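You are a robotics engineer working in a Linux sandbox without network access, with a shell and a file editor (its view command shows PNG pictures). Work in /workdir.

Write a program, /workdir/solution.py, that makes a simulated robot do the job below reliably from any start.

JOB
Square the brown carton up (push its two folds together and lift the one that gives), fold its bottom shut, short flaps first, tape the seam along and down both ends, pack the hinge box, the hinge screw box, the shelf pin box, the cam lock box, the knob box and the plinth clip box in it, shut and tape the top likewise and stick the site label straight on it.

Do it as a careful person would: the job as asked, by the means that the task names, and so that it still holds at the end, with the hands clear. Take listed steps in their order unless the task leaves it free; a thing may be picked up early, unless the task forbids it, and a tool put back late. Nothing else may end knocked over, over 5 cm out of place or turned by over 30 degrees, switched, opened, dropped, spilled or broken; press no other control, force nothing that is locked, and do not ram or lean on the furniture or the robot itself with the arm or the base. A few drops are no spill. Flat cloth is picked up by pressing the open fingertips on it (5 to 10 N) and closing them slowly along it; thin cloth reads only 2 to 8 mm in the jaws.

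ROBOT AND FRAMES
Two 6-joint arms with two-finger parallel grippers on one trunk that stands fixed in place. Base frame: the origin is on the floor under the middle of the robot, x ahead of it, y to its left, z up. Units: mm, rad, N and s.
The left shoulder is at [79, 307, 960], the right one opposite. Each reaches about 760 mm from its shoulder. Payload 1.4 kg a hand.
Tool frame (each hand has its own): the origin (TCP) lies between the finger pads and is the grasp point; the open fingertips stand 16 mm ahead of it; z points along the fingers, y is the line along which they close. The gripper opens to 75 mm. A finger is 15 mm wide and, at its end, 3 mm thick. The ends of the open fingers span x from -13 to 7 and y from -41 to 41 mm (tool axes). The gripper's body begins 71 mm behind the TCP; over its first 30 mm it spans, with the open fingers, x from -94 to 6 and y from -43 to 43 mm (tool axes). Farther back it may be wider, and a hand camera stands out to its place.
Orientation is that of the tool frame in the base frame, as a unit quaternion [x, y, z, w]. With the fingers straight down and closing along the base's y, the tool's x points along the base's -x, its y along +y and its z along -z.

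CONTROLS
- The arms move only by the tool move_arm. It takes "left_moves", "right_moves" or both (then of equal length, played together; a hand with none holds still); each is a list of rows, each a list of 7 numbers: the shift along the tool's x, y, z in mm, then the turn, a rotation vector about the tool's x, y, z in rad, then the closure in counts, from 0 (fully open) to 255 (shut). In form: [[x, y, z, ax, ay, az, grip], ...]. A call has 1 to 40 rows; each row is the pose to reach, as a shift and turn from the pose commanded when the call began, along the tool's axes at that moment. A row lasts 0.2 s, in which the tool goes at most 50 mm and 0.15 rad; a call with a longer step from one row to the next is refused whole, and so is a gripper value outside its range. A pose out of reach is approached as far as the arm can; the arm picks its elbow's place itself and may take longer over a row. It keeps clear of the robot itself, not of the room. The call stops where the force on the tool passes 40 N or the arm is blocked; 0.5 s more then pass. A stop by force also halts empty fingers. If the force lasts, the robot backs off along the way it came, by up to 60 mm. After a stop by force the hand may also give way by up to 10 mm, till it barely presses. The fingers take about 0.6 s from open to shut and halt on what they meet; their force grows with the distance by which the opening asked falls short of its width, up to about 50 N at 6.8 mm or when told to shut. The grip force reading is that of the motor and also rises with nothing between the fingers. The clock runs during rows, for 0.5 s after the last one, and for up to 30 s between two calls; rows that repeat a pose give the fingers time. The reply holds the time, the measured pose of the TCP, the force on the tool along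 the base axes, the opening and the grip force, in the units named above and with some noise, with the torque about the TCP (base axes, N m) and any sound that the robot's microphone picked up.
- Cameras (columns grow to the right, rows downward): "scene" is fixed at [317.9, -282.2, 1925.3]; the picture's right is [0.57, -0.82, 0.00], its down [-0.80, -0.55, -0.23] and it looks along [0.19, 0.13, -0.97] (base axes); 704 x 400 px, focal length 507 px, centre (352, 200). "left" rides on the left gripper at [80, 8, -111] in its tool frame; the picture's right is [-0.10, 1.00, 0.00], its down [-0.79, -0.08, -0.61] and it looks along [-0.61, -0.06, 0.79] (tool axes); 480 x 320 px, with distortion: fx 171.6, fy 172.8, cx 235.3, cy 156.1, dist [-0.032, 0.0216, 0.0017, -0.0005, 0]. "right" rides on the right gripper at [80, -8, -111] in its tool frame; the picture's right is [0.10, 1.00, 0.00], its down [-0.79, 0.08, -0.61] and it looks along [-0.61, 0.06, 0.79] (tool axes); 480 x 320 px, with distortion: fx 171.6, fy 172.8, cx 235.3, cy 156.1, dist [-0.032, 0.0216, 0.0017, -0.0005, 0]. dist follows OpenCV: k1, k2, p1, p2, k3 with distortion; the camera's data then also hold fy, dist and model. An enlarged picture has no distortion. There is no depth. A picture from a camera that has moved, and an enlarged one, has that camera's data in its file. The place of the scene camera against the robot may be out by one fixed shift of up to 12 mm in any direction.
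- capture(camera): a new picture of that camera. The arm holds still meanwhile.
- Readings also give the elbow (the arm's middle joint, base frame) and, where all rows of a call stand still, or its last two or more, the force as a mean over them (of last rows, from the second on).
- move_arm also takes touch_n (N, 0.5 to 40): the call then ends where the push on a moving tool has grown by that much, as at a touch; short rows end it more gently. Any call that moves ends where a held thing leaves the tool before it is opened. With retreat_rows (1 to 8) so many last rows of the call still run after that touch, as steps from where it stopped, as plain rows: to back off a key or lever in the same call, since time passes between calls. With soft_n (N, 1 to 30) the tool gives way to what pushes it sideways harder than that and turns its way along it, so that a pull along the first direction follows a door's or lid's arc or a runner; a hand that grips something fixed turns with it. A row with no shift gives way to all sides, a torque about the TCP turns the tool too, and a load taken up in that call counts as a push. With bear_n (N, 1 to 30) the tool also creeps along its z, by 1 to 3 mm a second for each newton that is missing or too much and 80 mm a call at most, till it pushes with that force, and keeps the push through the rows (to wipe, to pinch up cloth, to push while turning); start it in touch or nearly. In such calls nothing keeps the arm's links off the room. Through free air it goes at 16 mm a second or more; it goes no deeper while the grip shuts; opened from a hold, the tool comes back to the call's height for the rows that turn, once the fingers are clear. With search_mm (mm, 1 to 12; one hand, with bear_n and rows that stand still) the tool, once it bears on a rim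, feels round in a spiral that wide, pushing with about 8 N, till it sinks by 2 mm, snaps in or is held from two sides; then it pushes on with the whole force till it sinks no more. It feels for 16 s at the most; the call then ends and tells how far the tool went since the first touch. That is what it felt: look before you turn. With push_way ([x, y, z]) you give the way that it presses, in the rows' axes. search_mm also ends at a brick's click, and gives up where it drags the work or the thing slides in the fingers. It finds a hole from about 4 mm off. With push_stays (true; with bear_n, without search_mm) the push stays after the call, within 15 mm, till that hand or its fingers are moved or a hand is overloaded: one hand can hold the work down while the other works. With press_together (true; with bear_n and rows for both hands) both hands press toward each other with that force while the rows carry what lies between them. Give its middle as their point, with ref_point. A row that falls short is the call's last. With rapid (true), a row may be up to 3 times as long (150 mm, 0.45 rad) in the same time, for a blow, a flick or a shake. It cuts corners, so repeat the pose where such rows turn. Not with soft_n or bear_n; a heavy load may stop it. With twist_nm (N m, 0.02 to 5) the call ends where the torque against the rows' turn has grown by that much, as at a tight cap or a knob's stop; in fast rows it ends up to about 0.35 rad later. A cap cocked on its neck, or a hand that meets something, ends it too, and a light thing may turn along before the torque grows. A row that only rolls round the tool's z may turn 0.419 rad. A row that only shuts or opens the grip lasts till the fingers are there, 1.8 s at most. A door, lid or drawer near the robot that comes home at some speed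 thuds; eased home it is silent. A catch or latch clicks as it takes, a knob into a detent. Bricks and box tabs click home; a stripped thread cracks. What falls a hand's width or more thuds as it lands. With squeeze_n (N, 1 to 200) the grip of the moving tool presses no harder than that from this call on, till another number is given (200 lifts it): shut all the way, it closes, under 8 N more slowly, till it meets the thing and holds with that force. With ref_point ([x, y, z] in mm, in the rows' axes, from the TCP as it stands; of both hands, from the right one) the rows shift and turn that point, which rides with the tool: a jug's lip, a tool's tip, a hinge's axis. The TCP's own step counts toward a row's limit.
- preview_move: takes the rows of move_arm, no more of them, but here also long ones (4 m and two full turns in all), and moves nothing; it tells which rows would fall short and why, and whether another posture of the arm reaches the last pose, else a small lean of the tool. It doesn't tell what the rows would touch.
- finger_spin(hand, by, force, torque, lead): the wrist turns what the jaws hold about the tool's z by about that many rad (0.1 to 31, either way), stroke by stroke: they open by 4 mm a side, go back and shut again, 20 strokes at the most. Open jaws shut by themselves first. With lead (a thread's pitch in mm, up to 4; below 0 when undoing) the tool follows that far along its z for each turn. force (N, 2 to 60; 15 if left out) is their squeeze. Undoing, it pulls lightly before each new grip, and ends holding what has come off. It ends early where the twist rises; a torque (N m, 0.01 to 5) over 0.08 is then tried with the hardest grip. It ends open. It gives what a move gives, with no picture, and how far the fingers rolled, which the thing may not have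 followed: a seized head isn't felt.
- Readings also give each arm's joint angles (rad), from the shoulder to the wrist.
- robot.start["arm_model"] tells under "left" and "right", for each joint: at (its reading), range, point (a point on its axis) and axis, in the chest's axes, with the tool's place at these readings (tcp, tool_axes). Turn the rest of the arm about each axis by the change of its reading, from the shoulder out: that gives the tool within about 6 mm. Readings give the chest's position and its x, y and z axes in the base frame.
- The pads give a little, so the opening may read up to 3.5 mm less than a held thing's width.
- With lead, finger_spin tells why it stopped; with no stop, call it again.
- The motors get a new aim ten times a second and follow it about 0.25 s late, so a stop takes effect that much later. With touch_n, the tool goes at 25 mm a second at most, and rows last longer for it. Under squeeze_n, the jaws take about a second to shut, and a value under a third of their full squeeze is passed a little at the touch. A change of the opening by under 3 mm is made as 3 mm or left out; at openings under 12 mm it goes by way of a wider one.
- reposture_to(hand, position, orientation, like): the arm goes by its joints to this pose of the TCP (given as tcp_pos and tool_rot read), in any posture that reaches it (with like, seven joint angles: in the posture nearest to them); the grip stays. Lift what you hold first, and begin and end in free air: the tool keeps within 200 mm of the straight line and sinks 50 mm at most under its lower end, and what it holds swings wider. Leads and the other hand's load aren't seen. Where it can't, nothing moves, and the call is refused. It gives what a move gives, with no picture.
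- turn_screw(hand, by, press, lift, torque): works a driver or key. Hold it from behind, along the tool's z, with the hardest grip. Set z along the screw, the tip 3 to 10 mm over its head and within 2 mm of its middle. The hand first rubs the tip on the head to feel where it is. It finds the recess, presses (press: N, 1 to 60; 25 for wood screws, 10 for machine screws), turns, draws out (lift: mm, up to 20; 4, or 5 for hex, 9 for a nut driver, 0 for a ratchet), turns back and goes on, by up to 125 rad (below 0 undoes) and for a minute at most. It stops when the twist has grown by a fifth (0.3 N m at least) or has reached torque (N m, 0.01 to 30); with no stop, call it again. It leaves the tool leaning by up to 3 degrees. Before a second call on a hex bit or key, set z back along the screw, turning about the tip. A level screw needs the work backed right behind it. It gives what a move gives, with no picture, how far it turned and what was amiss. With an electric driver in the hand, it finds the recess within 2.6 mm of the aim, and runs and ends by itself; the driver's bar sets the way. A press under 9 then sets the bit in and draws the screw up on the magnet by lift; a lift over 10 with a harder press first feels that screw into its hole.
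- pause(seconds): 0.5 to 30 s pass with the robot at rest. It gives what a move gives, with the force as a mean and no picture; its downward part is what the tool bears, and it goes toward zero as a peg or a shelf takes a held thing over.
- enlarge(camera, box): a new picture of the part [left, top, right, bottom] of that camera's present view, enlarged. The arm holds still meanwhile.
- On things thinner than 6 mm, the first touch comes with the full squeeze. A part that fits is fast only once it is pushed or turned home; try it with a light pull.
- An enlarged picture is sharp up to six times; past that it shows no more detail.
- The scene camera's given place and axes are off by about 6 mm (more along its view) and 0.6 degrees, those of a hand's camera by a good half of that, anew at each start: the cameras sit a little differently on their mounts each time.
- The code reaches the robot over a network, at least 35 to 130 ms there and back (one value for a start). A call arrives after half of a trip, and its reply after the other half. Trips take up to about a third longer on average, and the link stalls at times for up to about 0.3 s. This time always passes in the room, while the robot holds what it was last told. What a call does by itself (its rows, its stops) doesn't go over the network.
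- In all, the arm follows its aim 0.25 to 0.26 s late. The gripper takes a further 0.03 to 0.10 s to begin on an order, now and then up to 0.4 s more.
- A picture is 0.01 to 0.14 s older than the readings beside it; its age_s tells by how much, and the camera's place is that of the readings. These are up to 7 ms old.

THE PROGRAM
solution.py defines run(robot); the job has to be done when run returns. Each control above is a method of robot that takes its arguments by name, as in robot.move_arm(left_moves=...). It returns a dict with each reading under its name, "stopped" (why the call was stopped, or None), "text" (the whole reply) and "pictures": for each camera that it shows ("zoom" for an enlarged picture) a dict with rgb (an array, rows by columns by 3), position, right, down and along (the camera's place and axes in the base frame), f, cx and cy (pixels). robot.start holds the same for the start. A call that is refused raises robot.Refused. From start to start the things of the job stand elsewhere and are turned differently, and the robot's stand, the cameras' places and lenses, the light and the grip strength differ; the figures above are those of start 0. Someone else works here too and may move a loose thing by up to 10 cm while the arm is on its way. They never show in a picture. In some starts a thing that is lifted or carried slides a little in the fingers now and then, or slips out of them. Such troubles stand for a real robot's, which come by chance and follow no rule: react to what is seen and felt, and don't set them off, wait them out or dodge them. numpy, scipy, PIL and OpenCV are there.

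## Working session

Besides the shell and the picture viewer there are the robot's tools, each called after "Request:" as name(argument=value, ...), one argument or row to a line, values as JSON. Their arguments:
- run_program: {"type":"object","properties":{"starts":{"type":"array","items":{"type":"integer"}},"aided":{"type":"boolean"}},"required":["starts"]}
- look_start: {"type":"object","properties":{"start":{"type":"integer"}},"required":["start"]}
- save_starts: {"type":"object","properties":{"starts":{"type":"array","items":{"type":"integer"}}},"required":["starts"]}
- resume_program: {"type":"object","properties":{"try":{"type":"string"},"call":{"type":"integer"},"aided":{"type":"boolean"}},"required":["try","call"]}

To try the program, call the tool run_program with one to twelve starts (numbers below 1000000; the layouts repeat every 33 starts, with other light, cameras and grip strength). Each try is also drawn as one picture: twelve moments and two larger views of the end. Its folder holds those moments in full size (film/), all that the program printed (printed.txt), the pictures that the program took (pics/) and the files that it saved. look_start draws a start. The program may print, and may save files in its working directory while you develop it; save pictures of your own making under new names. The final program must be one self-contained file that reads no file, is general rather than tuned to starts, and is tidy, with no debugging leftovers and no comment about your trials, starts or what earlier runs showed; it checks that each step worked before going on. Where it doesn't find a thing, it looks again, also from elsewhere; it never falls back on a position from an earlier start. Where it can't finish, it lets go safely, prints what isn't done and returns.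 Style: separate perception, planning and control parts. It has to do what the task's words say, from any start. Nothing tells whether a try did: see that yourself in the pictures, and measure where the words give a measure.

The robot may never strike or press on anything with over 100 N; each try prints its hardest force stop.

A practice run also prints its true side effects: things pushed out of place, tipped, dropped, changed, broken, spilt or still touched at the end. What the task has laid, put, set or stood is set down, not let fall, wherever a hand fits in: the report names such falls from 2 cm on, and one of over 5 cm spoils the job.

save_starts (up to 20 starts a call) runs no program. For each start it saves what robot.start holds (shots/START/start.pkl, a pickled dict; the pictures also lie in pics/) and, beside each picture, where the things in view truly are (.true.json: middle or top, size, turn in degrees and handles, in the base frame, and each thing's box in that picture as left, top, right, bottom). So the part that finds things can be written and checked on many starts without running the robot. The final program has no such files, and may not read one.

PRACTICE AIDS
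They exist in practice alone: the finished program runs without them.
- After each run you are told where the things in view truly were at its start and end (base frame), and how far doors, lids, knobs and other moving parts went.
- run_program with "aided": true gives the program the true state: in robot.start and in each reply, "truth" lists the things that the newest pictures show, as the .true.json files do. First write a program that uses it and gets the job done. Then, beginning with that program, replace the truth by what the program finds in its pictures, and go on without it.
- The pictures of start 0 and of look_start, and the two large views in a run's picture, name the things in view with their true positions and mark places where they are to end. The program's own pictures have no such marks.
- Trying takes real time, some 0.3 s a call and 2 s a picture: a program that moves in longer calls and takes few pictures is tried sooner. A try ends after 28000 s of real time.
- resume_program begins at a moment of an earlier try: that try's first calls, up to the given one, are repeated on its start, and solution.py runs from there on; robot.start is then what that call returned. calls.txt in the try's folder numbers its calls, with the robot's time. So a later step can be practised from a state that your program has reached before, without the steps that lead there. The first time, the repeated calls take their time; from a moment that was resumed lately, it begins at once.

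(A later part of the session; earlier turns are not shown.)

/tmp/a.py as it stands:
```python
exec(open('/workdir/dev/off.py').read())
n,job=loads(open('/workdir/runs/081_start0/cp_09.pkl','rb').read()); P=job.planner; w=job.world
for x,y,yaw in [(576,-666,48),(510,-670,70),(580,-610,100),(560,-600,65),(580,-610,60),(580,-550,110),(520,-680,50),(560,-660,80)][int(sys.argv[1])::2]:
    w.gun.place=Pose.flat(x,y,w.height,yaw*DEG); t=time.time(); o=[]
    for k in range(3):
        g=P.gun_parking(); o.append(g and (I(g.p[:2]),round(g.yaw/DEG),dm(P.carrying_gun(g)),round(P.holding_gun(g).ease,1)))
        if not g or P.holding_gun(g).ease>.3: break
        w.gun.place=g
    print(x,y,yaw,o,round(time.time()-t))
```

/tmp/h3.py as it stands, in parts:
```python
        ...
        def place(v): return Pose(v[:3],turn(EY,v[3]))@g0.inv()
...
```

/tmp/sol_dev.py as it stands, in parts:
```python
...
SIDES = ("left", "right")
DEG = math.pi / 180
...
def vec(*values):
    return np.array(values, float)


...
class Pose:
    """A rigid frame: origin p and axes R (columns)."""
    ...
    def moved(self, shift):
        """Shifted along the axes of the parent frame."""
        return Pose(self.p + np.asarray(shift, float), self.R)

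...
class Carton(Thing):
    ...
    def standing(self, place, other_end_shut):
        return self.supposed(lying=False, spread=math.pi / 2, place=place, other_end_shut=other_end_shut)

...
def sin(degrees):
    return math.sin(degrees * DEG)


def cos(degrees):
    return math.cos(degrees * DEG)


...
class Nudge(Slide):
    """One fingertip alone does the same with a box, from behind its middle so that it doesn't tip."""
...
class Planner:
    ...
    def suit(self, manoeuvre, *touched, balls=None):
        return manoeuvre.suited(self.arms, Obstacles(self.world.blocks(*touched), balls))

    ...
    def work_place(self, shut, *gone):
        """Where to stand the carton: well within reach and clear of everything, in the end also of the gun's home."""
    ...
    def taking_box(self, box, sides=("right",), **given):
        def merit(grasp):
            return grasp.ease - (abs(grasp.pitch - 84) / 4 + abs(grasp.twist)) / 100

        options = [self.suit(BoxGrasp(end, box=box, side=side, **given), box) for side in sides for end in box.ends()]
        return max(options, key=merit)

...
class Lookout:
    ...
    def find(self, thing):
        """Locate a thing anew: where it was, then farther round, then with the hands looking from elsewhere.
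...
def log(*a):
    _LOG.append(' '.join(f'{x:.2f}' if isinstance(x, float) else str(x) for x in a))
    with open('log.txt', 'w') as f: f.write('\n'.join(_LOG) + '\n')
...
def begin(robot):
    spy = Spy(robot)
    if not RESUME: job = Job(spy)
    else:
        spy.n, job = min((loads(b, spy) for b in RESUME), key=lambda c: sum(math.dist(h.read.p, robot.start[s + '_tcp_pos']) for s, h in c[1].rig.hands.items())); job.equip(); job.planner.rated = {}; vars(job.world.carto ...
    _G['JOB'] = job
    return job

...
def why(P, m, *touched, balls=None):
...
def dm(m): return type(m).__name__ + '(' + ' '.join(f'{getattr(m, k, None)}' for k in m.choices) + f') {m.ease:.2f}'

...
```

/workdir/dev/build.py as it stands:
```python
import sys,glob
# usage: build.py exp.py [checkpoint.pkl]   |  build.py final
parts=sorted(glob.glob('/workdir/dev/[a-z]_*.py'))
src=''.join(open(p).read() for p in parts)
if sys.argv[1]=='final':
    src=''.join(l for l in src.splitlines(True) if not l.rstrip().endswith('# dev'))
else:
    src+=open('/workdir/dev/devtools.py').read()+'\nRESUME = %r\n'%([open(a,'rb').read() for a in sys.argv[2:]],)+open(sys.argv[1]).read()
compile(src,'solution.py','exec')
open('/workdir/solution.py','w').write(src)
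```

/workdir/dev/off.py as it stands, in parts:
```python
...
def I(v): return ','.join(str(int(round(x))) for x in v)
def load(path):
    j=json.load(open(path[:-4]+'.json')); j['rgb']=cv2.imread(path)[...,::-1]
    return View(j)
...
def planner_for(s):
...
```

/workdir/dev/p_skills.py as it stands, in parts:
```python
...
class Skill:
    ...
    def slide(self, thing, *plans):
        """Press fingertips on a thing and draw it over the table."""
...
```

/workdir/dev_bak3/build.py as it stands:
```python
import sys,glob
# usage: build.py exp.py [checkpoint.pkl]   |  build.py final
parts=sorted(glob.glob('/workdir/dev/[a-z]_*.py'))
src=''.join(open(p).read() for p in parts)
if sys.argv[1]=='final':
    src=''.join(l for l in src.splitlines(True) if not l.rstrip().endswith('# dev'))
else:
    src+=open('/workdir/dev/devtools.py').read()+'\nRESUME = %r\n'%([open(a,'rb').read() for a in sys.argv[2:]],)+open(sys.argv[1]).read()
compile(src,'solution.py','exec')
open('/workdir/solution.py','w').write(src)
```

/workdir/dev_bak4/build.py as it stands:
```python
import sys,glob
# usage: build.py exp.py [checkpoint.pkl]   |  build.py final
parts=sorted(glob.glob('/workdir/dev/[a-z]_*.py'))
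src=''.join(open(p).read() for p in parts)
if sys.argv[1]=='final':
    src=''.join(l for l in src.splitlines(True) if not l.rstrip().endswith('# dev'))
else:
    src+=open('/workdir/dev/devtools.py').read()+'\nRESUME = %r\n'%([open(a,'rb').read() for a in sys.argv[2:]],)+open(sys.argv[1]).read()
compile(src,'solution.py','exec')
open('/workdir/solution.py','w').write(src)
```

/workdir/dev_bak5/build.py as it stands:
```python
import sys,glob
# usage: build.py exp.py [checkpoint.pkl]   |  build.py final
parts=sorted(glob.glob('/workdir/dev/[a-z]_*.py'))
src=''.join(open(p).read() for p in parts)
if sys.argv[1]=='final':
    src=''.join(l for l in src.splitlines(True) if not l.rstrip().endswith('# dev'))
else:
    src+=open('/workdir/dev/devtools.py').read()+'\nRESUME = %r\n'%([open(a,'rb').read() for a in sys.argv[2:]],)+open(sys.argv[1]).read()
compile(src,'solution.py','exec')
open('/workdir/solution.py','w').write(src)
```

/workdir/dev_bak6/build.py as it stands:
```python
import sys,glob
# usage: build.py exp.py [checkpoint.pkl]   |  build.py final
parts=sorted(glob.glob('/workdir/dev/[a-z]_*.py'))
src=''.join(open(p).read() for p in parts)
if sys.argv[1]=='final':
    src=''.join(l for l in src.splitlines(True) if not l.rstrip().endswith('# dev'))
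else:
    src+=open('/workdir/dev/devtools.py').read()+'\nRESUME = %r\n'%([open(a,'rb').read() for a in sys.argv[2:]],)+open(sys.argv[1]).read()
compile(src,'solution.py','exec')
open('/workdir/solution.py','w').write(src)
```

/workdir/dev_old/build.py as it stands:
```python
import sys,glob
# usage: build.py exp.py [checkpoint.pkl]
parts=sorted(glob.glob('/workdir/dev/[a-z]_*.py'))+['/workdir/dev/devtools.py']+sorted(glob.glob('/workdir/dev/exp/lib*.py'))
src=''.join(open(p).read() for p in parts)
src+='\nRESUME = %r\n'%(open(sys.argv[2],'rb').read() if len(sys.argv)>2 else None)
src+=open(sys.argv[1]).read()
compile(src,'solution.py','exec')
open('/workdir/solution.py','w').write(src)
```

View /tmp/m.jpg

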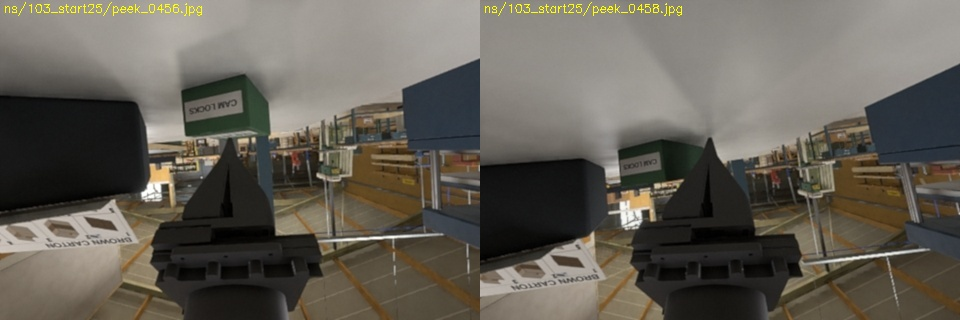

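```bash
cd /workdir; grep -n -A5 "plan Nudge" runs/102_start28/log.txt runs/102_start6/log.txt runs/102_start31/log.txt | cut -c1-200; cat dev/off.py; cat dev/sy.sh; sed -n 1,200p dev/synth.py; sed -n 110,165p dev/c_space.py
```

```text
runs/102_start6/log.txt:224:plan Nudge(50 0 0) 1.00
runs/102_start6/log.txt-225-[431]  saw knob box by sl [0.49, 0.94] at 645,174/70 moved -2,0/0.4
runs/102_start6/log.txt-226-[431]  saw knob box by sl [0.44, 0.71] at 640,175/69 moved -6,1/-0.4
runs/102_start6/log.txt-227-[436]  saw knob box by sl [0.45, 0.93] at 599,264/70 moved 7,-5/0.3
runs/102_start6/log.txt-228-[436]  saw knob box by sl [0.43, 0.72] at 594,265/69 moved 3,-4/-0.5
runs/102_start6/log.txt-229-plan BoxGrasp(60 20 -20) 1.00
# offline helpers
import glob,json,pickle,os,sys,time
for _p in sorted(glob.glob('/workdir/dev/[a-z]_*.py')): exec(compile(open(_p).read(),_p,'exec'))
np.set_printoptions(precision=1, suppress=True, linewidth=170)
def I(v): return ','.join(str(int(round(x))) for x in v)
def load(path):
    j=json.load(open(path[:-4]+'.json')); j['rgb']=cv2.imread(path)[...,::-1]
    return View(j)
def rect(v,frame,ur,vr,res,grid=10):
    """picture of the frame's xy plane: x to the right, y down"""
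    us=np.arange(ur[0],ur[1],res);vs=np.arange(vr[0],vr[1],res)
    U,V=np.meshgrid(us,vs); px=v.project(frame@np.stack([U,V,U*0],-1)).astype('f4')
    im=cv2.remap(v.rgb[...,::-1].copy(),px[...,0],px[...,1],cv2.INTER_CUBIC)
    if grid:
      for u in range(int(math.ceil(ur[0]/grid))*grid,int(ur[1]),grid):
        for w in range(int(math.ceil(vr[0]/grid))*grid,int(vr[1]),grid):
            c=(int(round((u-ur[0])/res)),int(round((w-vr[0])/res)))
            big=u%(5*grid)==0 and w%(5*grid)==0
            cv2.circle(im,c,2 if big else 1,(0,0,255) if big else (255,80,0),-1)
            if big: cv2.putText(im,f'{u},{w}',(c[0]+2,c[1]-3),0,0.35,(0,200,0),1)
    return im
def stack(ims,cols):
    h=max(i.shape[0] for i in ims); w=max(i.shape[1] for i in ims)
    M=np.zeros((-(-len(ims)//cols)*h,cols*w,3),np.uint8)
    for k,i in enumerate(ims): M[k//cols*h:k//cols*h+i.shape[0],k%cols*w:k%cols*w+i.shape[1]]=i
    return M
def truth(s):
    T={}
    for c in ('left','right','scene'): T.update({t['name']:t for t in json.load(open(f'/workdir/shots/{s}/pics/000_{c}.true.json'))['things']})
    return T
def flat_truth(s):
    T=truth(s)
    if 'brown carton' in T: t=T['brown carton']; return Pose.flat(*t['centre'][:2],740,(t['yaw']+90)*DEG)
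    for n,off in (('back wall',170),('left wall',-35)):
        if 'brown carton '+n in T:
            t=T['brown carton '+n]; a=t['axis']; return Pose.flat(*t['centre'][:2],740,math.atan2(-a[1],-a[0])).stepped((0,off,0))
    t=T['brown carton inside']; return Pose.flat(*t['top'][:2],740,(t['yaw']+90)*DEG).stepped((45,0,0))
exec(compile(open('/workdir/dev/devtools.py').read(),'devtools','exec'))
if 'Job' not in globals():
    class Job: pass
def views(s,run='051'): return loads(open(f'/workdir/runs/{run}_start{s}/views.pkl','rb').read())
def survey_views(run):
    """the survey's views of a run, rebuilt from its pictures with the calibration that it ended with"""
    n,job=loads(open(f'{run}/cp_01.pkl','rb').read()); eyes,rig=job.eyes,job.rig
    files=[f for f in sorted(glob.glob(f'{run}/pics/*_zoom.png'),key=lambda f:int(os.path.basename(f).split('_')[0]))][1:20]
    class R:
        def enlarge(s,**k): return {'pictures':{'zoom':s.pic}}
    rig.robot=R(); out=[]
    for k,f in enumerate(files):
        cam='scene' if k<3 else 'left' if k<11 else 'right'
        pic=json.load(open(f[:-4]+'.json')); pic['rgb']=cv2.imread(f)[...,::-1]; rig.robot.pic=pic
        for s,h in rig.hands.items():
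            h.read=View(pic).told@eyes.seats[s].inv() if s==cam else h.arm.chain(vec(*eyes.ASIDE[s])*DEG)[1]
        out.append(eyes.view(cam))
    return job,out
def planner_for(s):
    d=pickle.load(open('/workdir/dev/worlds.pkl','rb'))[s] if isinstance(s,int) else s
    w=World(); w.edge=d['edge']; w.height=740.0; w.surveyed=True
    for t in (w.carton,w.gun,w.label,w.card,*w.boxes):
        if t.name in d['things']: x,y,a=d['things'][t.name]; t.place=Pose.flat(x,y,740,a)
    w.leftmost=max(t.corners()[:,1].max() for t in w.things())
    class R: start=pickle.load(open('/workdir/shots/3/start.pkl','rb'))
    rig=Rig(R); return Planner({k:h.arm for k,h in rig.hands.items()},w)
#!/bin/bash
# sy.sh FIRST LAST
cd /workdir/dev; python3 build.py exp/a.py; cp ../solution.py /tmp/sol_dev.py; python3 build.py final
export OMP_NUM_THREADS=1 SOL=/tmp/sol_dev.py
if [ $1 = -v ]; then python3 synth.py "$@"; exit; fi
M=$((($1+$2)/2)); python3 synth.py $1 $M > /tmp/s1.txt 2>&1 & python3 synth.py $M $2 > /tmp/s2.txt 2>&1; wait
cat /tmp/s1.txt /tmp/s2.txt > /tmp/s.txt; echo "$(grep -c ' ok ' /tmp/s.txt) ok of $(wc -l < /tmp/s.txt)"; grep -vE " ok [0-9]+s [NS]*$" /tmp/s.txt | sed 's/the hands have no room to work on the/NOROOM/g' | cut -c1-200
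# synth.py FIRST LAST : dry runs on the known layouts (0..32) and on made-up ones (100 on)
import sys,time,io,contextlib
args=sys.argv[1:]; sys.argv=sys.argv[:1]+['3']
exec(open('/workdir/dev/dry.py').read().split('def survey(s):')[0])
import cv2,math
DEG=math.pi/180; KNOWN=pickle.load(open('/workdir/dev/worlds.pkl','rb'))
def rect_(p,lo,hi): return (Pose.flat(p[0],p[1],0,p[2])@np.array([(lo[0],lo[1],0),(hi[0],lo[1],0),(hi[0],hi[1],0),(lo[0],hi[1],0)],float))[:,:2].astype('f4')
SIZE={'carton':((-135,-210),(135,210)),'tape gun':((-158,-70),(150,57)),'site label':((-57,-61),(86,61)),'instruction card':((-5,-215),(170,215))}
SIZE.update({k[0]:((-k[2][0]/2,-k[2][1]/2),(k[2][0]/2,k[2][1]/2)) for k in G['Box'].KINDS})
def made_up(seed):
    r=np.random.default_rng(seed); E=r.choice([200,250,300,350]); dy=r.choice([-50,0,50,100])
    T={'carton':(195,-305),'tape gun':(219,-611),'site label':(315,25),'instruction card':(465,-376)}
    T.update({k[0]:p for k,p in zip(G['Box'].KINDS,[(82,120),(82,41),(82,-38),(192,120),(192,41),(192,-38)])})
    T={k:(E+x,dy+y,0) for k,(x,y) in T.items()}
    def move(k,R,A,gap):
        for _ in range(30):
            a=r.uniform(0,7); d=R*math.sqrt(r.uniform()); p=(T[k][0]+d*math.cos(a),T[k][1]+d*math.sin(a),T[k][2]+r.uniform(-A,A)*DEG)
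            lo,hi=np.array(SIZE[k]); big=rect_(p,lo-gap,hi+gap)
            if rect_(p,lo,hi)[:,0].min()>E-(0 if 'box' in k else 35) and ('card' in k or math.hypot(p[0]-79,abs(p[1])-307)<690) and all(cv2.intersectConvexConvex(big,rect_(q,*SIZE[j]))[0]<1 for j,q in T.items() if j!=k): T[k]=p; return
    for k in r.permutation(list(T)): move(k,*((170,180) if 'box' in k else (170,12) if 'card' in k else (80,33)),14)
    if r.uniform()<.7: move(r.choice([k for k in T if 'box' in k or 'gun' in k]),110,0,5)
    return dict(edge=E,things=T)
def layout(n): return KNOWN[n] if n<100 else made_up(n)
def survey(s):
    w=s.world; w.edge=L['edge']
    for t in (w.carton,w.gun,w.label,w.card,*w.boxes): x,y,a=L['things'][t.name]; t.place=Pose.flat(x,y,740,a)
    w.leftmost=max(t.corners()[:,1].max() for t in w.things())
    for h in (s.rig.right,s.rig.left): s.step_aside(h)
    w.surveyed=True
G['Lookout'].survey=survey; G['Lookout'].boxes_moved=G['Lookout'].long_flap_stands=lambda s:False; G['Lookout'].find=lambda *a,**k: None
G['checkpoint']=lambda *a:None
if __name__=='__main__':
  for n in (range(int(args[0]),int(args[1])) if args[0]!='-v' else map(int,args[1:])):
    if n<100 and n not in KNOWN: continue
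    L=layout(n); lines=[]; t=time.time()
    G['log']=lambda *a: lines.append(' '.join(f'{x:.2f}' if isinstance(x,float) else str(x) for x in a)) if str(a[0]).strip().startswith(('??','plan','TROUBLE','GAVE')) else None
    with contextlib.redirect_stdout(io.StringIO()): G['run'](Fake())
    if args[0]=='-v': print(n,L['edge'],{k[:9]:f'{v[0]:.0f},{v[1]:.0f}/{v[2]/DEG:.0f}' for k,v in L['things'].items()}); print(' ; '.join(dict.fromkeys(re.sub(r'TROUBLE \d+','T',l).replace('plan ','') for l in lines))); continue
    low=sorted({(float(e),k) for l in lines for k,e in re.findall(r'(\w+)\([^)]*\) (-?[\d.]+)',l) if float(e)<.25})
    bad=[l for l in lines if l.startswith('GAVE')]; tr=list(dict.fromkeys(l.split(' ',2)[2] for l in lines if l.startswith('TROUBLE')))
    print(n,'FAIL@%d'%G['JOB'].at_step if bad else 'ok',f'{time.time()-t:.0f}s','N'*sum('Nudge' in l for l in lines)+'S'*sum('Slide' in l for l in lines),*[f'{k}{e}' for e,k in low[:3]],*tr,*[b for b in bad if 'Traceback' in b],flush=True)
    def search():
        if open_between(*ends):
            return ends
        trees = [[[ends[0]]], [[ends[1]]]]
        for pose in candidates():
            if arm.room(pose) < 0.03 or not free(arm.joints(pose)):
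                continue
            q, joined = arm.joints(pose), []
            for tree in trees:
                nearest = sorted(tree[1:], key=lambda branch: np.abs(branch[-1] - q).max())[:3]
                branch = next((b for b in tree[:1] + nearest if open_between(b[-1], q)), None)
                if branch is not None:
                    tree.append(branch + [q])
                    joined.append(branch)
            if len(joined) == 2:
                return joined[0] + [q] + joined[1][::-1]
        return None

    corners = search()
    if corners is None:
        return None
    return [arm.chain(q)[1] for a, b in zip(corners, corners[1:]) for q in steps(a, b)]


def wanted_gaps(balls):
    return np.clip(0.6 * balls[:, 3], 6, 25)


def ease(arm, steps, obstacles, load=Load()):
    """How comfortable these steps are: 1 with good room at the joints and round the arm, 0 with none."""
    score = 1.0
    for step in steps:
        score = min(score, arm.room(step.pose) / (12 * DEG))
        if score < 0:
            return score - 1
    for step in steps:
        balls = arm_balls(arm, arm.joints(step.pose), np.vstack([hand_balls(step.opening), load.balls]))
        room = (obstacles.gaps(balls) / wanted_gaps(balls)).min()
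        score = min(score, room, arm.room(arm.aim(step, load)) / (6 * DEG))
        if score < -1:
            return -1.0
    return score


def choose(options, ease_of, cost):
    """The option that is easiest, less its cost; and its ease."""
    best, best_value, best_ease = None, -math.inf, -math.inf
    for option in sorted(options, key=cost):
        if 1 - cost(option) <= best_value:
            break
        found = ease_of(option)
        if found - cost(option) > best_value:
            best, best_value, best_ease = option, found - cost(option), found
    return best, best_ease
```

```bash
cd /workdir/dev; cat > q6.py <<'E'
exec(open('/workdir/dev/off.py').read())
W=pickle.load(open('worlds.pkl','rb')); print(sorted(W))
for s in sorted(W):
    P=planner_for(s); w=P.world
    w.carton=w.carton.standing(P.work_place(True,w.gun),True)
    allb=list(w.boxes)
    for b in allb:
        w.boxes=[b]
        g=P.taking_box(b,SIDES)
        if g.ease<0.8:
            print(s,b.name,I(b.place.p[:2]),round(b.place.yaw/DEG),'edge',round(w.edge),g.side,dm(g),why(P,g,b), '| label',I(w.label.place.p[:2]))
E
OMP_NUM_THREADS=1 python3 q6.py; cat n_lookout.py
```

```text
[0, 1, 2, 3, 4, 5, 6, 7, 8, 9, 10, 11, 12, 13, 14, 15, 16, 17, 18, 19, 20, 21, 22, 23, 24, 25, 26, 27, 28, 29]
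6 knob box 646,172 69 edge 253 left BoxGrasp(84 20 0) -5.77 step0 joints None | label 613,7
11 cam lock box 459,201 62 edge 241 left BoxGrasp(108 20 -20) 0.51 step0 joints -27,29,108,36,17,112 | label 553,187
14 cam lock box 725,106 113 edge 344 left BoxGrasp(84 20 0) -5.77 step0 joints None | label 684,-24
23 knob box 576,13 102 edge 349 right BoxGrasp(39 20 -20) 0.59 step1 ball37 carton 15mm | label 664,72
25 cam lock box 700,132 20 edge 353 left BoxGrasp(39 12 0) 0.35 step0 joints -21,70,39,28,31,-29 | label 680,-7
28 hinge screw box 222,51 86 edge 197 left BoxGrasp(108 12 -20) 0.74 step1 ball12 stand 5mm | label 510,28


# ======================================================================================
# Control: looking
# ======================================================================================

class Lookout:
    """Takes the pictures and keeps the world up to date with them."""

    ASIDE = {"left": (75, -15, 115, 65, 0, 0), "right": (-100, -15, 115, 65, 0, 0)}
    SURVEY_POSTURES = {
        "left": ((-5, 10, 100, 10, -45, 105), (-60, 0, 145, 15, 50, 100), (-10, -10, 90, 75, 0, 15),
                 (-30, 10, 70, 80, -20, -15), (-35, -10, 100, 55, -20, -55), (-50, 10, 105, 15, 5, -100),
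                 (-15, 10, 130, -15, -50, -95), (20, 0, 120, 80, -50, -105)),
        "right": ((-70, 10, 115, 55, 60, 95), (-25, -10, 145, 65, 65, 85), (-5, 10, 135, -30, 70, 100),
                  (55, -10, 130, 20, -15, 65), (15, 10, 100, 45, 0, -10), (75, -5, 145, 75, -65, -55),
                  (55, 10, 90, 70, -20, -105), (-5, -5, 125, -15, 60, -85))}
    ANY_YAW, SLIGHT_YAW = np.arange(0, 180, 15) * DEG, np.arange(-48, 49, 8) * DEG

    def __init__(self, rig, world):
        self.rig, self.world, self.drift, self.whites = rig, world, Pose(), {}
        self.wide = {camera: View(picture, camera) for camera, picture in rig.robot.start["pictures"].items()}
        self.seats = {side: hand.read.inv() @ self.wide[side].told for side, hand in rig.hands.items()}

    def whole(self, camera):
        """The camera's whole view as it is placed now, without a new picture."""
        wide = self.wide[camera]
        wide.pose = self.rig.hands[camera].at @ self.seats[camera] if camera in SIDES else self.drift @ wide.told
        return wide

    def view(self, camera, points=None):
        """A new picture of the part of a camera's view that holds these points."""
        wide, hand = self.whole(camera), self.rig.hands.get(camera)
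        box = (0, 0, *wide.size) if points is None else wide.box_round(points)
        reply = self.rig.robot.enlarge(camera=camera, box=[int(value) for value in box])
        view = View(reply["pictures"]["zoom"], camera, hand and hand.read)
        view.pose = hand.arm.camera(hand.read, view.told)[0] if hand else self.drift @ view.told
        view.white = self.whites.get(camera, view.white)
        for each in self.rig.hands.values():
            parts = arm_parts(each.arm, each.arm.joints(each.read) + each.arm.offsets, each.at, each.gap)
            if each is hand:
                view.hide(parts[:3], 2)
            else:
                view.hide(parts, 6)
                view.hide([placed(each.at, each.load.balls)], 2)
        return view

    def region(self, centre, half, height):
        return cuboid((-half[0], -half[1], 0), (*half, height)) + centre

    def step_aside(self, hand):
        self.rig.travel(hand, Step(hand.arm.chain(vec(*self.ASIDE[hand.side]) * DEG)[1]), self.world.blocks())

    def clear_away(self, hands):
        """Take these hands aside as far as they have a free way; one may have to wait for the other."""
        waiting = list(hands)
        for hand in waiting * 2:
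            if hand in waiting:
                with contextlib.suppress(Barred):
                    self.step_aside(hand)
                    waiting.remove(hand)

    def shows(self, camera, point):
        wide = self.whole(camera)
        return (wide.pose.inv() @ point)[2] > 60 and np.all(np.abs(wide.project(point) / wide.size - 0.5) < 0.5)

    def views_of(self, thing, corners, reach):
        """New pictures round a thing's corners from each camera that has them in view and doesn't carry it."""
        points = cuboid(corners.min(0) - (reach, reach, 0), corners.max(0) + (reach, reach, 0))
        carriers = [side for side, hand in self.rig.hands.items() if hand.thing and hand.thing.name == thing.name]
        views = [self.view(camera, points) for camera in self.wide
                 if camera not in carriers and self.shows(camera, points.mean(0))]
        on_table = thing.loose and thing is not self.world.carton
        return [self.screened(view, points.mean(0)) for view in views] if on_table else views

    def screened(self, view, point):
        """The view, with those of the carton's panels marked that stand before a point."""
        for screen in self.world.carton.screens(view.pose.p, point):
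            fill_hull(view.hidden, view.project(screen))
        return view

    def find(self, thing):
        """Locate a thing anew: where it was, then farther round, then with the hands looking from elsewhere.

        If it may also be in other states, the one that matches best is taken. A surprise needs a better match.
        """
        for stage, needed in enumerate(((0.6, 0.72), (thing.enough, 0.72), (thing.enough, 0.6), (thing.enough,) * 2)):
            states = [state.supposed() for state in (thing, *thing.other_states)]
            corners = np.vstack([state.corners() for state in states])
            if stage > 1:
                self.look_from_elsewhere(corners.mean(0), 110 + 90 * stage)
            reach, turns = (thing.strays, thing.turns) if stage else (25, vec(0, -6, 6) * DEG)
            views = self.views_of(thing, corners, reach + 5)
            fits = {state: fit for state in states
                    if views and (fit := state.locate(views, state.place.p, (reach, reach), state.place.yaw + turns))}
            best = max(fits, key=lambda state: fits[state].agreement + 0.03 * (state is states[0]), default=None)
            surprise = best is not states[0] or thing.place.gap(best.place)[0] > 30
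            if best and fits[best].agreement > needed[int(surprise)] and fits[best].spread[:2].max() < thing.vaguest:
                vars(thing).update(vars(best), other_states=())
                return
        raise Trouble(f"the {thing.name} is not to be seen")

    def look_from_elsewhere(self, point, distance):
        """Let the idle hands watch a point; those that can't get out of the other cameras' way."""
        idle = [hand for hand in self.rig.hands.values() if not hand.busy]
        self.clear_away([hand for hand in idle if not self.watch(hand, point, distance=distance)])

    def glimpse(self, thing):
        """Take as the rough place of a thing whose outline can't be made out that of its colour."""
        rough = thing.supposed()
        if not rough.spot(self.views_of(thing, thing.corners(), 145), thing.place.p, (140, 140), self.ANY_YAW):
            raise Trouble(f"the {thing.name} is not to be seen")
        thing.place = rough.place

    def long_flap_stands(self):
        carton = self.world.carton
        views = self.views_of(carton, np.vstack([carton.corners(), carton.top() @ (EZ * 55)]), 10)
        log('   sprung', *(carton.looks_sprung(flap, views) for flap in (Carton.NEAR, Carton.FAR)))  # dev
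        return any(carton.looks_sprung(flap, views) > 0.55 for flap in (Carton.NEAR, Carton.FAR))

    def gun_in_hand(self, place):
        """The gun's place in the right hand's tool frame as that hand's camera sees it, searched from this one."""
        view = self.view("right")
        view.pose, view.hidden = self.seats["right"], np.zeros_like(view.hidden)
        return Gun.in_hand(view, place)

    def watch(self, hand, point, taken=np.zeros((0, 4)), **given):
        """Take a hand to where its camera sees a point, clear of the room taken; False if it gets to none."""
        glance, blocks = Glance(Pose(point), side=hand.side, camera=self.seats[hand.side], **given), self.world.blocks()
        taken = np.vstack([taken, self.rig.hands[other(hand.side)].balls()]) + (0, 0, 0, 35)
        glance = glance.suited({hand.side: hand.arm}, Obstacles(blocks, taken))
        if glance.ease > 0.2:
            with contextlib.suppress(Barred):
                self.rig.travel(hand, Step(glance.outline()[0].pose), blocks)
                return True
        return False

    def give_way(self, hand, point, taken):
        """Take an idle hand out of the room that the other arm needs, if possible to where it sees a point."""
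        if Obstacles(self.world.STAND[1:2], taken).gaps(hand.balls()).min() < 35 and not self.watch(hand, point, taken):
            self.step_aside(hand)

    def boxes_moved(self):
        """Look from above whether the loose boxes are still where they were, and find those that are not."""
        boxes = self.world.loose_boxes()
        view = boxes and self.view("scene", np.vstack([box.corners() + shift for box in boxes for shift in (-20, 20)]))
        missing = {box: box.place for box in boxes if box.missing_from(self.screened(view, box.place.p))}
        for box in missing:
            self.find(box)
        return any(box.place.gap(place)[0] > 8 for box, place in missing.items())

    def searches(self):
        """For each thing, the middle and half size of the part of the table to search, and its yaws."""
        world, z = self.world, self.world.height
        searches = {box: (vec(480, 140, z), (290, 300), self.ANY_YAW) for box in world.boxes}
        searches[world.carton] = (vec(460, -280, z), (200, 220), self.SLIGHT_YAW)
        searches[world.gun] = (vec(500, -610, z), (220, 200), self.SLIGHT_YAW)
        searches[world.label] = (vec(620, 60, z), (180, 220), self.SLIGHT_YAW)
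        searches[world.card] = (vec(700, -220, z), (250, 250), self.SLIGHT_YAW / 2)
        return searches

    def survey(self):
        """Look at the table from above and from both hands, calibrate, and locate everything."""
        rig, world = self.rig, self.world
        for hand in (rig.right, rig.left):
            self.step_aside(hand)
        self.whites["scene"] = table_colour([self.view("scene")], world.height)
        overviews = [self.view("scene", self.region((x, y, world.height), half, 60))
                     for x, y, half in ((480, 140, (270, 270)), (480, -400, (280, 370)), (740, -220, (260, 400)))]
        close = {side: self.tour(hand) for side, hand in rig.hands.items()}
        self.make_out(overviews + close["left"] + close["right"])
        for hand in rig.hands.values():
            hand.aim = hand.arm.real(hand.told)
        world.surveyed = True

    def tour(self, hand):
        """Pictures of the table from a hand in a round of postures."""
        views = []
        for posture in self.SURVEY_POSTURES[hand.side]:
            self.rig.travel(hand, Step(hand.arm.chain(vec(*posture) * DEG)[1]), self.world.blocks())
            self.rig.note(self.rig.robot.pause(seconds=0.5))
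            views.append(self.view(hand.side))
        self.step_aside(hand)
        self.whites[hand.side] = table_colour(views, self.world.height)
        for view in views:
            view.white = self.whites[hand.side]
        return views

    def make_out(self, views):
        """Calibrate on the plainest things, calibrate again on more of them, and make sure of the rest."""
        world, calibration = self.world, None
        arms = {side: hand.arm for side, hand in self.rig.hands.items()}
        *bright_boxes, dark_box = sorted(world.boxes, key=lambda box: isinstance(box, DarkBox))
        for large, reaches in ([world.carton], (75, 20)), ([world.carton, world.gun, world.label], (25,)):
            seen = [thing for thing in large + bright_boxes if thing.spot(views, *self.searches()[thing])]
            for thing in large:
                if thing not in seen:
                    raise Trouble(f"the {thing.name} is nowhere to be seen")
            calibration = Calibration(arms, views, seen, calibration)
            agreeing = calibration.solve(reaches)
            self.drift, world.height = calibration.drift, calibration.height
        if min(agreeing.values()) < 5:
            raise Trouble("the cameras do not agree on what lies on the table")
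        dark_box.lookalikes = [world.label.place @ cuboid(*Label.FEEDER)]
        for box in world.boxes:
            if not box.single_out(views, *self.searches()[box]):
                raise Trouble(f"the {box.name} is nowhere to be seen")
        world.card.spot(views, *self.searches()[world.card])
        world.edge = table_edge(views, world.height, world.things())
        world.leftmost = max(thing.corners()[:, 1].max() for thing in world.things())
```

```bash
cd /workdir; for r in runs/*_start14 runs/*_start47 runs/*_start6 runs/*_start39; do [ -f $r/log.txt ] && { n=$(grep -c "saw cam lock box\|saw knob box" $r/log.txt); [ $n -gt 0 ] && echo "$r" && grep -B1 -A3 "saw cam lock box.* at 7[0-9][0-9],\|saw knob box.* at 6[3-6][0-9],1" $r/log.txt | cut -c1-150 | head -12; }; done; grep -n "class BoxGrasp" -A16 dev_bak6/g_moves.py; cd dev; ./sy.sh -v 14 | tail -1 | tr ';' '\n' | grep -n -i "nudge\|BoxG"
```

```text
runs/081_start14
plan BoxGrasp(39 20 15 20) 0.27
[357]  saw cam lock box by sl [0.46, 1.0] at 730,102/111 moved 3,-2/-1.0
[357]  saw cam lock box by sl [0.42, 0.86, np.float64(2.1)] at 709,134/109 moved -18,30/-3.5
[360] lifted | l tip 732,107,818 lag -8,2,-23 push -2,1,2 g52.0
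[365]  saw cam lock box by sl [0.49, 1.0] at 428,-8/-5 moved 8,-8/-4.5
[365]  saw cam lock box by sl [0.4, 0.7, np.float64(1.9)] at 388,-4/-8 moved -32,-4/-8.1
runs/091_start47
[62]  saw shelf pin box by slsrs [0.59, 0.92] at 420,46/5 moved -2,0/-9.8
[62]  saw cam lock box by lsssl [0.53, 0.95] at 724,106/113 moved 1,2/-7.4
[62]  saw knob box by ssslr [0.39, 0.8] at 538,-19/153 moved 13,-11/108.2
[62]  saw plinth clip box by lssll [0.57, 0.97] at 449,201/110 moved 1,2/-9.9
== checkpoint 01 call 63 t99 -> square
runs/098_start47
[62]  saw shelf pin box by slsrs [0.59, 0.93] at 420,46/5 moved -2,0/-9.9
[62]  saw cam lock box by lsssl [0.53, 0.95] at 725,106/113 moved 2,2/-7.4
[62]  saw knob box by ssslr [0.39, 0.82] at 539,-19/153 moved 14,-10/108.1
[62]  saw plinth clip box by lssll [0.57, 0.96] at 450,201/110 moved 1,2/5.0
== checkpoint 01 call 63 t99 -> square
--
plan BoxGrasp(39 20 15 20) 0.27
[357]  saw cam lock box by sl [0.49, 0.93] at 727,106/112 moved 3,0/-1.0
[357]  saw cam lock box by sl [0.41, 0.6] at 720,103/112 moved -5,-3/-0.4
[360] lifted | l tip 730,111,821 lag -8,1,-21 push -2,1,2 g51.5
[365]  saw cam lock box by sl [0.49, 1.0] at 431,-6/-2 moved 11,-6/-1.7
[365]  saw cam lock box by sl [0.4, 0.63, np.float64(2.0)] at 384,-3/-5 moved -36,-3/-5.4
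runs/069_start6
[397]  saw knob box by sl [0.42, 0.34, 0.35, 0.41] FAILED
[399]  saw knob box by sl [0.44, 0.45, 0.55, 0.47] at 631,146/62 moved -15,-28/-5.9
TROUBLE 399 the knob box is not where it was
    truth: carton 534,-228,792 yaw -68.0 tilt 90, bw 92, lw 88
plan BoxGrasp(84 20 0 0) 1.00
runs/081_start6
plan BoxGrasp(60 20 -15 -20) 0.60
[405]  saw knob box by sl [0.58, 0.97] at 646,176/71 moved -2,1/2.1
[405]  saw knob box by sl [0.55, 0.6] at 644,174/78 moved -4,-1/9.8
[408] lifted | l tip 648,175,818 lag -7,2,-13 push -1,0,1 g46.2
[413]  saw knob box by sl [0.48, 0.91] at 393,-4/-1 moved 3,-4/-0.6
[413]  saw knob box by sl [0.44, 0.65] at 393,-7/-1 moved 3,-7/-0.5
runs/102_start6
[62]  saw cam lock box by ssrrr [0.53, 0.89] at 483,12/17 moved 3,-2/2.0
[62]  saw knob box by llsrs [0.43, 0.89] at 646,174/69 moved 13,16/9.2
[62]  saw plinth clip box by lrrlr [0.47, 0.95] at 320,110/12 moved 2,2/-2.9
== checkpoint 01 call 63 t101 -> square
plan Fork(64) 1.00 Anchor(75 22) 0.91
--
plan Nudge(50 0 0) 1.00
[431]  saw knob box by sl [0.49, 0.94] at 645,174/70 moved -2,0/0.4
[431]  saw knob box by sl [0.44, 0.71] at 640,175/69 moved -6,1/-0.4
[436]  saw knob box by sl [0.45, 0.93] at 599,264/70 moved 7,-5/0.3
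[436]  saw knob box by sl [0.43, 0.72] at 594,265/69 moved 3,-4/-0.5
plan BoxGrasp(60 20 -20) 1.00
runs/091_start39
[62]  saw cam lock box by srrss [0.54, 0.97] at 483,12/17 moved 3,2/1.5
[62]  saw knob box by llsrs [0.45, 0.94] at 646,173/69 moved 8,6/9.0
[62]  saw plinth clip box by llrrl [0.48, 0.97] at 321,110/12 moved 3,2/-3.0
== checkpoint 01 call 63 t100 -> square
plan Fork(64) 1.00 Anchor(75 22) 0.91
runs/098_start39
[62]  saw cam lock box by srrss [0.54, 0.96] at 483,11/17 moved 3,2/1.6
[62]  saw knob box by llsrs [0.45, 0.93] at 646,172/69 moved 8,5/9.0
[62]  saw plinth clip box by llrrr [0.45, 0.97] at 321,110/12 moved -2,1/-3.2
== checkpoint 01 call 63 t100 -> square
plan Fork(64) 1.00 Anchor(75 22) 0.91
--
plan BoxGrasp(60 20 -15 -20) 0.60
[386]  saw knob box by sl [0.58, 0.98] at 646,175/70 moved 0,3/1.5
[386]  saw knob box by sl [0.55, 0.62] at 643,172/77 moved -3,0/7.8
[389] lifted | l tip 649,171,819 lag -6,0,-12 push -1,0,1 g46.3
[394]  saw knob box by sl [0.5, 1.0] at 395,-2/1 moved 5,-2/0.5
[394]  saw knob box by sl [0.43, 0.61] at 394,-4/3 moved 4,-4/2.9
511:class BoxGrasp(Grasp):
512-    """By the upper part of a box's long sides; if need be leaning and twisted, so that the box turns to fit."""
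513-
514-    choices = dict(pitch=(84, 72, 96, 60, 108, 48, 39), spare=(20, 12), lean=(0, 15, -15), twist=(0, 20, -20))
515-    squeeze = 16.0
516-
517-    @property
518-    def opening(self):
519-        return min(OPEN, self.box.width + self.spare + 0.6 * abs(self.twist) + 0.3 * abs(self.lean))
520-
521-    def grasp(self):
522-        point = ((self.pitch - 90) / 3.5, 0, max(self.box.height - 9, 24 + 0.3 * abs(self.lean)))
523-        return facing(point, self.twist, self.pitch, 0, self.lean)
524-
525-
526-class Sweep(Manoeuvre):
527-    """The fingertips pass over the origin of the frame just above boxes that lie flat, and topple one that doesn't."""
14: BoxGrasp(72 20 0) 1.00 
15: BoxGrasp(55 20 0) 1.00 
17: BoxGrasp(84 20 0) 0.70 
19: BoxGrasp(60 20 0) 1.00 
20: BoxGrasp(84 20 0) 1.00 
21: Nudge(36 25 0) 0.98 
22: BoxGrasp(48 20 20) 1.00 
```

```bash
cd /workdir/dev; cat > exp/n.py <<'E'

def run(robot):
    job = begin(robot); w = job.world; P = job.planner; sk = job.packer
    box = [b for b in w.boxes if b.name == 'hinge box'][0]
    far = [b for b in w.boxes if b.name == 'cam lock box'][0]
    job.eyes.find(box)
    for box, pitch, course, dist in ((box, 80, 90, 50), (box, 65, 180, 50), (box, 50, 0, 70), (box, 50, 90, 40), (box, 43, 0, 40), (box, 43, 90, 40), (far, 36, 150, 40), (far, 43, 150, 40), (far, 43, 90, 40)):
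        start = Pose(box.place.p); goal = start.moved(dist * vec(cos(course), sin(course), 0))
        n = P.suit(Nudge(start, goal=goal, box=box, side='left', pitch=pitch), box)
        try:
            sk.slide(box, n); job.eyes.find(box)
            log('RESULT', box.name, dm(n), course, 'wanted', I(goal.p - start.p), 'got', I(box.place.p - start.p))
        except Trouble as t: log('RESULT', box.name, dm(n), course, t)
E
python3 build.py exp/n.py ../runs/102_start25/cp_13.pkl
```

```text
(no output)
```

Request:
resume_program(
  try="102_start25",
  call=330,
  aided=true,
)

```text
start 25: the program ran to its end; ended at 616 s after 91 calls; force stops 0; side effects: none; picture: runs/104_start25/film.png
truly, at the start (base frame, mm): brown carton middle [494.0, -270.0, 742.0], turned -64.0 degrees; hinge box middle [511.0, 164.0, 758.0], turned -2.0 degrees; brown carton inside top [454.0, -289.0, 828.0], turned -64.0 degrees; hinge screw box middle [430.0, 43.0, 756.0], turned -86.0 degrees; shelf pin box middle [421.0, -82.0, 754.0], turned -172.0 degrees; cam lock box middle [696.0, 132.0, 757.0], turned -70.0 degrees; knob box middle [533.0, 63.0, 759.0], turned -69.0 degrees; plinth clip box middle [562.0, -29.0, 757.0], turned -83.0 degrees; site label middle [677.0, -7.0, 815.0], turned -117.0 degrees; brown carton left bottom flap middle [398.0, -278.0, 749.0], turned to 0.0 degrees (shut 90.0, open 0.0); brown carton front bottom flap middle [410.0, -311.0, 742.0], turned to 0.0 degrees (shut 90.0, open 0.0); brown carton left wall middle [479.0, -238.0, 749.0], turned to 2.0 degrees (shut 90.0, open 0.0); brown carton left top flap middle [560.0, -199.0, 749.0], turned to 0.0 degrees (shut 90.0, open 0.0); brown carton back bottom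 flap middle [485.0, -464.0, 752.0], turned to 0.0 degrees (shut 90.0, open 0.0); brown carton front top flap middle [579.0, -229.0, 742.0], turned to 0.0 degrees (shut 90.0, open 0.0); brown carton back wall middle [569.0, -422.0, 752.0], turned to 178.0 degrees (shut 90.0, open 0.0)
truly, at the end (base frame, mm): brown carton middle [545.0, -262.0, 792.0], turned -66.0 degrees; hinge box middle [563.0, 239.0, 758.0], turned -15.0 degrees; brown carton inside top [466.0, -298.0, 748.0], turned -66.0 degrees; hinge screw box middle [430.0, 43.0, 756.0], turned -86.0 degrees; shelf pin box middle [421.0, -82.0, 754.0], turned -172.0 degrees; cam lock box middle [696.0, 132.0, 757.0], turned -70.0 degrees; knob box middle [533.0, 63.0, 759.0], turned -69.0 degrees; plinth clip box middle [562.0, -29.0, 757.0], turned -83.0 degrees; site label middle [677.0, -7.0, 815.0], turned -117.0 degrees; brown carton back top flap middle [389.0, -338.0, 886.0], turned to 0.0 degrees (shut 90.0, open 0.0); brown carton back wall middle [389.0, -338.0, 792.0], turned to 91.7 degrees (shut 90.0, open 0.0); brown carton left top flap middle [417.0, -189.0, 882.0], turned to 0.1 degrees (shut 90.0, open 0.0); brown carton right top flap middle [518.0, -411.0, 882.0], turned to 0.0 degrees (shut 90.0, open 0.0); brown carton front top flap middle [547.0, -261.0, 886.0], turned to -2.7 degrees (shut 90.0, open 0.0); label feeder middle [700.0, -19.0, 777.0], turned -117.0 degrees; brown carton back bottom flap middle [429.0, -320.0, 742.0], turned to 90.2 degrees (shut 90.0, open 0.0)
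truly, parts that move: brown carton left bottom flap turns from 90 (shut) to 0 (open) degrees: 0 at the start, 0 to 89.9 on the way, 89.9 at the end; brown carton front bottom flap turns from 90 (shut) to 0 (open) degrees: 0 at the start, 0 to 0 on the way, 0 at the end; brown carton left wall turns from 90 (shut) to 0 (open) degrees: 2 at the start, 2 to 88.3 on the way, 88.3 at the end; brown carton left top flap turns from 90 (shut) to 0 (open) degrees: 0 at the start, 0 to 0.1 on the way, 0.1 at the end; brown carton back bottom flap turns from 90 (shut) to 0 (open) degrees: 0 at the start, 0 to 90.2 on the way, 90.2 at the end; brown carton front top flap turns from 90 (shut) to 0 (open) degrees: 0 at the start, -2.7 to 0 on the way, -2.7 at the end; brown carton back wall turns from 90 (shut) to 0 (open) degrees: 178 at the start, 91.7 to 178 on the way, 91.7 at the end; brown carton back top flap turns from 90 (shut) to 0 (open) degrees: 0 at the start, 0 to 0 on the way, 0 at the end
```

```bash
cd /workdir; grep "RESULT\|want" runs/104_start25/log.txt | cut -c1-200
```

```text
   want 516,157,779 is 514,158,780
   want 514,209,779 is 515,206,780
RESULT hinge box Nudge(80 0 0) 1.00 90 wanted 0,50,0 got 2,44,0
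   want 520,207,779 is 517,208,779
   want 472,208,779 is 473,209,779
RESULT hinge box Nudge(65 0 0) 1.00 180 wanted -50,0,0 got -44,-1,0
   want 464,208,779 is 459,210,778
   want 536,208,779 is 533,208,778
RESULT hinge box Nudge(50 0 0) 1.00 0 wanted 70,0,0 got 73,-1,0
   want 544,199,779 is 540,200,778
   want 545,240,779 is 545,238,778
RESULT hinge box Nudge(50 0 0) 1.00 90 wanted 0,40,0 got 5,35,0
   want 543,239,779 is 539,240,777
   want 584,241,779 is 580,242,774
RESULT hinge box Nudge(43 0 0) 1.00 0 wanted 40,0,0 got 0,-2,0
   want 548,232,779 is 543,233,777
   want 550,273,779 is 519,289,752
RESULT hinge box Nudge(43 0 0) 1.00 90 wanted 0,40,0 got 14,-1,0
   want 706,125,777 is 702,126,777
   want 670,148,777 is 644,161,744
RESULT cam lock box Nudge(36 0 0) 1.00 150 wanted -35,20,0 got 1,-2,0
   want 705,128,777 is 704,127,778
   want 671,147,777 is 668,150,775
RESULT cam lock box Nudge(43 25 0) 1.00 150 wanted -35,20,0 got 0,0,0
   want 699,123,777 is 698,124,778
   want 699,164,777 is 677,185,744
RESULT cam lock box Nudge(43 25 0) 1.00 90 wanted 0,40,0 got 0,0,0
```

```bash
cd /workdir; grep -A3 "plan Slide" runs/1*/log.txt runs/09*/log.txt | cut -c1-190 | head -60; cd dev; for s in 25 ; do ./sy.sh -v $s | cut -c1-900; done
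```

```text
runs/101_start28/log.txt:plan Slide(80 20 0) 1.00 Slide(80 10 0) 1.00
runs/101_start28/log.txt-[68]  saw carton by srl [0.64, 0.95] at 391,-302/0 moved 0,-1/-0.1 spread 3 flaps 0,0,0,0
runs/101_start28/log.txt-[74]  saw carton by srl [0.63, 0.89] at 392,-318/-0 moved 1,8/-0.5 spread 3 flaps 0,0,0,0
runs/101_start28/log.txt-    truth: carton 397,-235,742 yaw -90.0 tilt 0, bw 178, lw 2
--
runs/102_start25/log.txt:plan Slide(60 20 -40 -30) 1.00 Slide(60 10 -40 -30) 1.00
runs/102_start25/log.txt-[79]  saw carton by srl [0.66, 0.76] at 535,-346/26 moved -1,1/-0.0 spread 3 flaps 0,0,0,0
runs/102_start25/log.txt-[85]  saw carton by srl [0.67, 0.74] at 545,-352/6 moved 9,-5/-1.8 spread 3 flaps 0,0,0,0
runs/102_start25/log.txt-    truth: carton 532,-268,742 yaw -84.0 tilt 0, bw 178, lw 2
--
runs/102_start28/log.txt:plan Slide(80 20 0 0) 1.00 Slide(80 10 0 0) 1.00
runs/102_start28/log.txt-[68]  saw carton by srl [0.64, 0.93] at 391,-302/-0 moved 0,-1/-0.1 spread 3 flaps 0,0,0,0
runs/102_start28/log.txt-[74]  saw carton by srl [0.63, 0.9] at 392,-319/-0 moved 1,8/-0.4 spread 3 flaps 0,0,0,0
runs/102_start28/log.txt-    truth: carton 396,-235,742 yaw -90.0 tilt 0, bw 178, lw 2
--
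runs/091_start45/log.txt:plan Slide(70 20 -40) 1.00 Slide(60 10 -40) 1.00
runs/091_start45/log.txt-[69]  saw carton by srl [0.64, 0.8] at 549,-260/26 moved 1,0/0.1 spread 2 flaps 0,0,0,0
runs/091_start45/log.txt-[75]  saw carton by srl [0.66, 0.84] at 554,-260/6 moved 6,-1/-1.6 spread 2 flaps 0,0,0,0
runs/091_start45/log.txt-    truth: carton 541,-174,742 yaw -83.0 tilt 0, bw 178, lw 2
--
runs/091_start46/log.txt:plan Slide(80 20 0) 1.00 Slide(80 10 0) 1.00
runs/091_start46/log.txt-[68]  saw carton by srl [0.64, 0.96] at 393,-308/-0 moved 0,-1/-0.1 spread 2 flaps 0,0,0,0
runs/091_start46/log.txt-[74]  saw carton by srl [0.63, 0.93] at 394,-334/-0 moved 1,-2/-0.0 spread 3 flaps 0,0,0,0
runs/091_start46/log.txt-    truth: carton 396,-246,742 yaw -90.0 tilt 0, bw 178, lw 2
--
runs/098_start50/log.txt:plan Slide(60 20 -40) 1.00 Slide(80 10 0) 1.00
runs/098_start50/log.txt-[68]  saw carton by srl [0.6, 0.88] at 460,-345/-8 moved 0,-1/0.0 spread 3 flaps 0,0,0,0
runs/098_start50/log.txt-[74]  saw carton by srl [0.61, 0.96] at 459,-344/-3 moved -2,0/-0.3 spread 3 flaps 0,0,0,0
runs/098_start50/log.txt-    truth: carton 459,-257,742 yaw -93.0 tilt 0, bw 178, lw 2
--
runs/098_start51/log.txt:plan Slide(80 20 0) 1.00 Slide(80 10 0) 1.00
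runs/098_start51/log.txt-[79]  saw carton by srl [0.63, 0.95] at 330,-268/-7 moved 0,0/-0.1 spread 2 flaps 0,0,0,0
runs/098_start51/log.txt-[85]  saw carton by srl [0.63, 0.94] at 392,-313/-4 moved -9,5/-0.7 spread 3 flaps 0,0,0,0
runs/098_start51/log.txt-    truth: carton 397,-228,742 yaw -94.0 tilt 0, bw 178, lw 2
25 352.7251309173279 {'carton': '536,-347/26', 'tape gun': '638,-600/16', 'site labe': '680,-7/-27', 'instructi': '832,-358/0', 'hinge box': '514,164/88', 'hinge scr': '433,42/4', 'shelf pin': '425,-83/98', 'cam lock ': '700,132/20', 'knob box': '537,63/21', 'plinth cl': '566,-29/7'}
GunCarry(42 -8) 1.00 ; Slide(48 10 0 -30) 1.00 Slide(60 10 -40 -30) 1.00 ; Fork(56) 1.00 Anchor(55 22) 0.97 ; StandUp(30 65 90) 1.00 ; GunCarry(48 -8) 1.00 ; RightFlap(61) 1.00 LeftFlap(35 -85) 1.00 ; Straddle(66) 1.00 ; Straddle(80) 1.00 ; FarFlap(12) 1.00 ; Clasp(78 90 -68) 0.94 NearFlap(1) 1.00 ; GunHold(105) 1.00 ; Stroke() 1.00 ; Stroke() 1.00 Steady(-112 8) 1.00 ; LayDown(70 60 42) 1.00 LayDown(40 50 42) 1.00 ; StandUp(35 70 90) 1.00 ; BoxGrasp(84 20 0) 1.00 ; BoxGrasp(55 20 0) 1.00 ; Stow(0) 1.00 ; BoxGrasp(84 12 0) 0.50 ; Stow(7) 1.00 ; BoxGrasp(72 20 0) 1.00 ; BoxGrasp(60 20 0) 1.00 ; Nudge(36 0 0) 0.98 ; BoxGrasp(39 20 0) 0.98 ; RightFlap(68) 1.00 LeftFlap(35 -85) 1.00 ; Straddle(73) 1.00 ; HoldDown(8 84) 1.00 FarFlap(12) 1.00 ; Clasp(84 90 -68) 1.00 NearFlap(5) 1.00 ; Stroke() 1.00 Steady(-112 8) 0.99 ; LabelGrasp(15) 1.00 ; LabelLaying(25) 1.00 ; Dab(80 90) 1.00 ; GunCarry(42
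```

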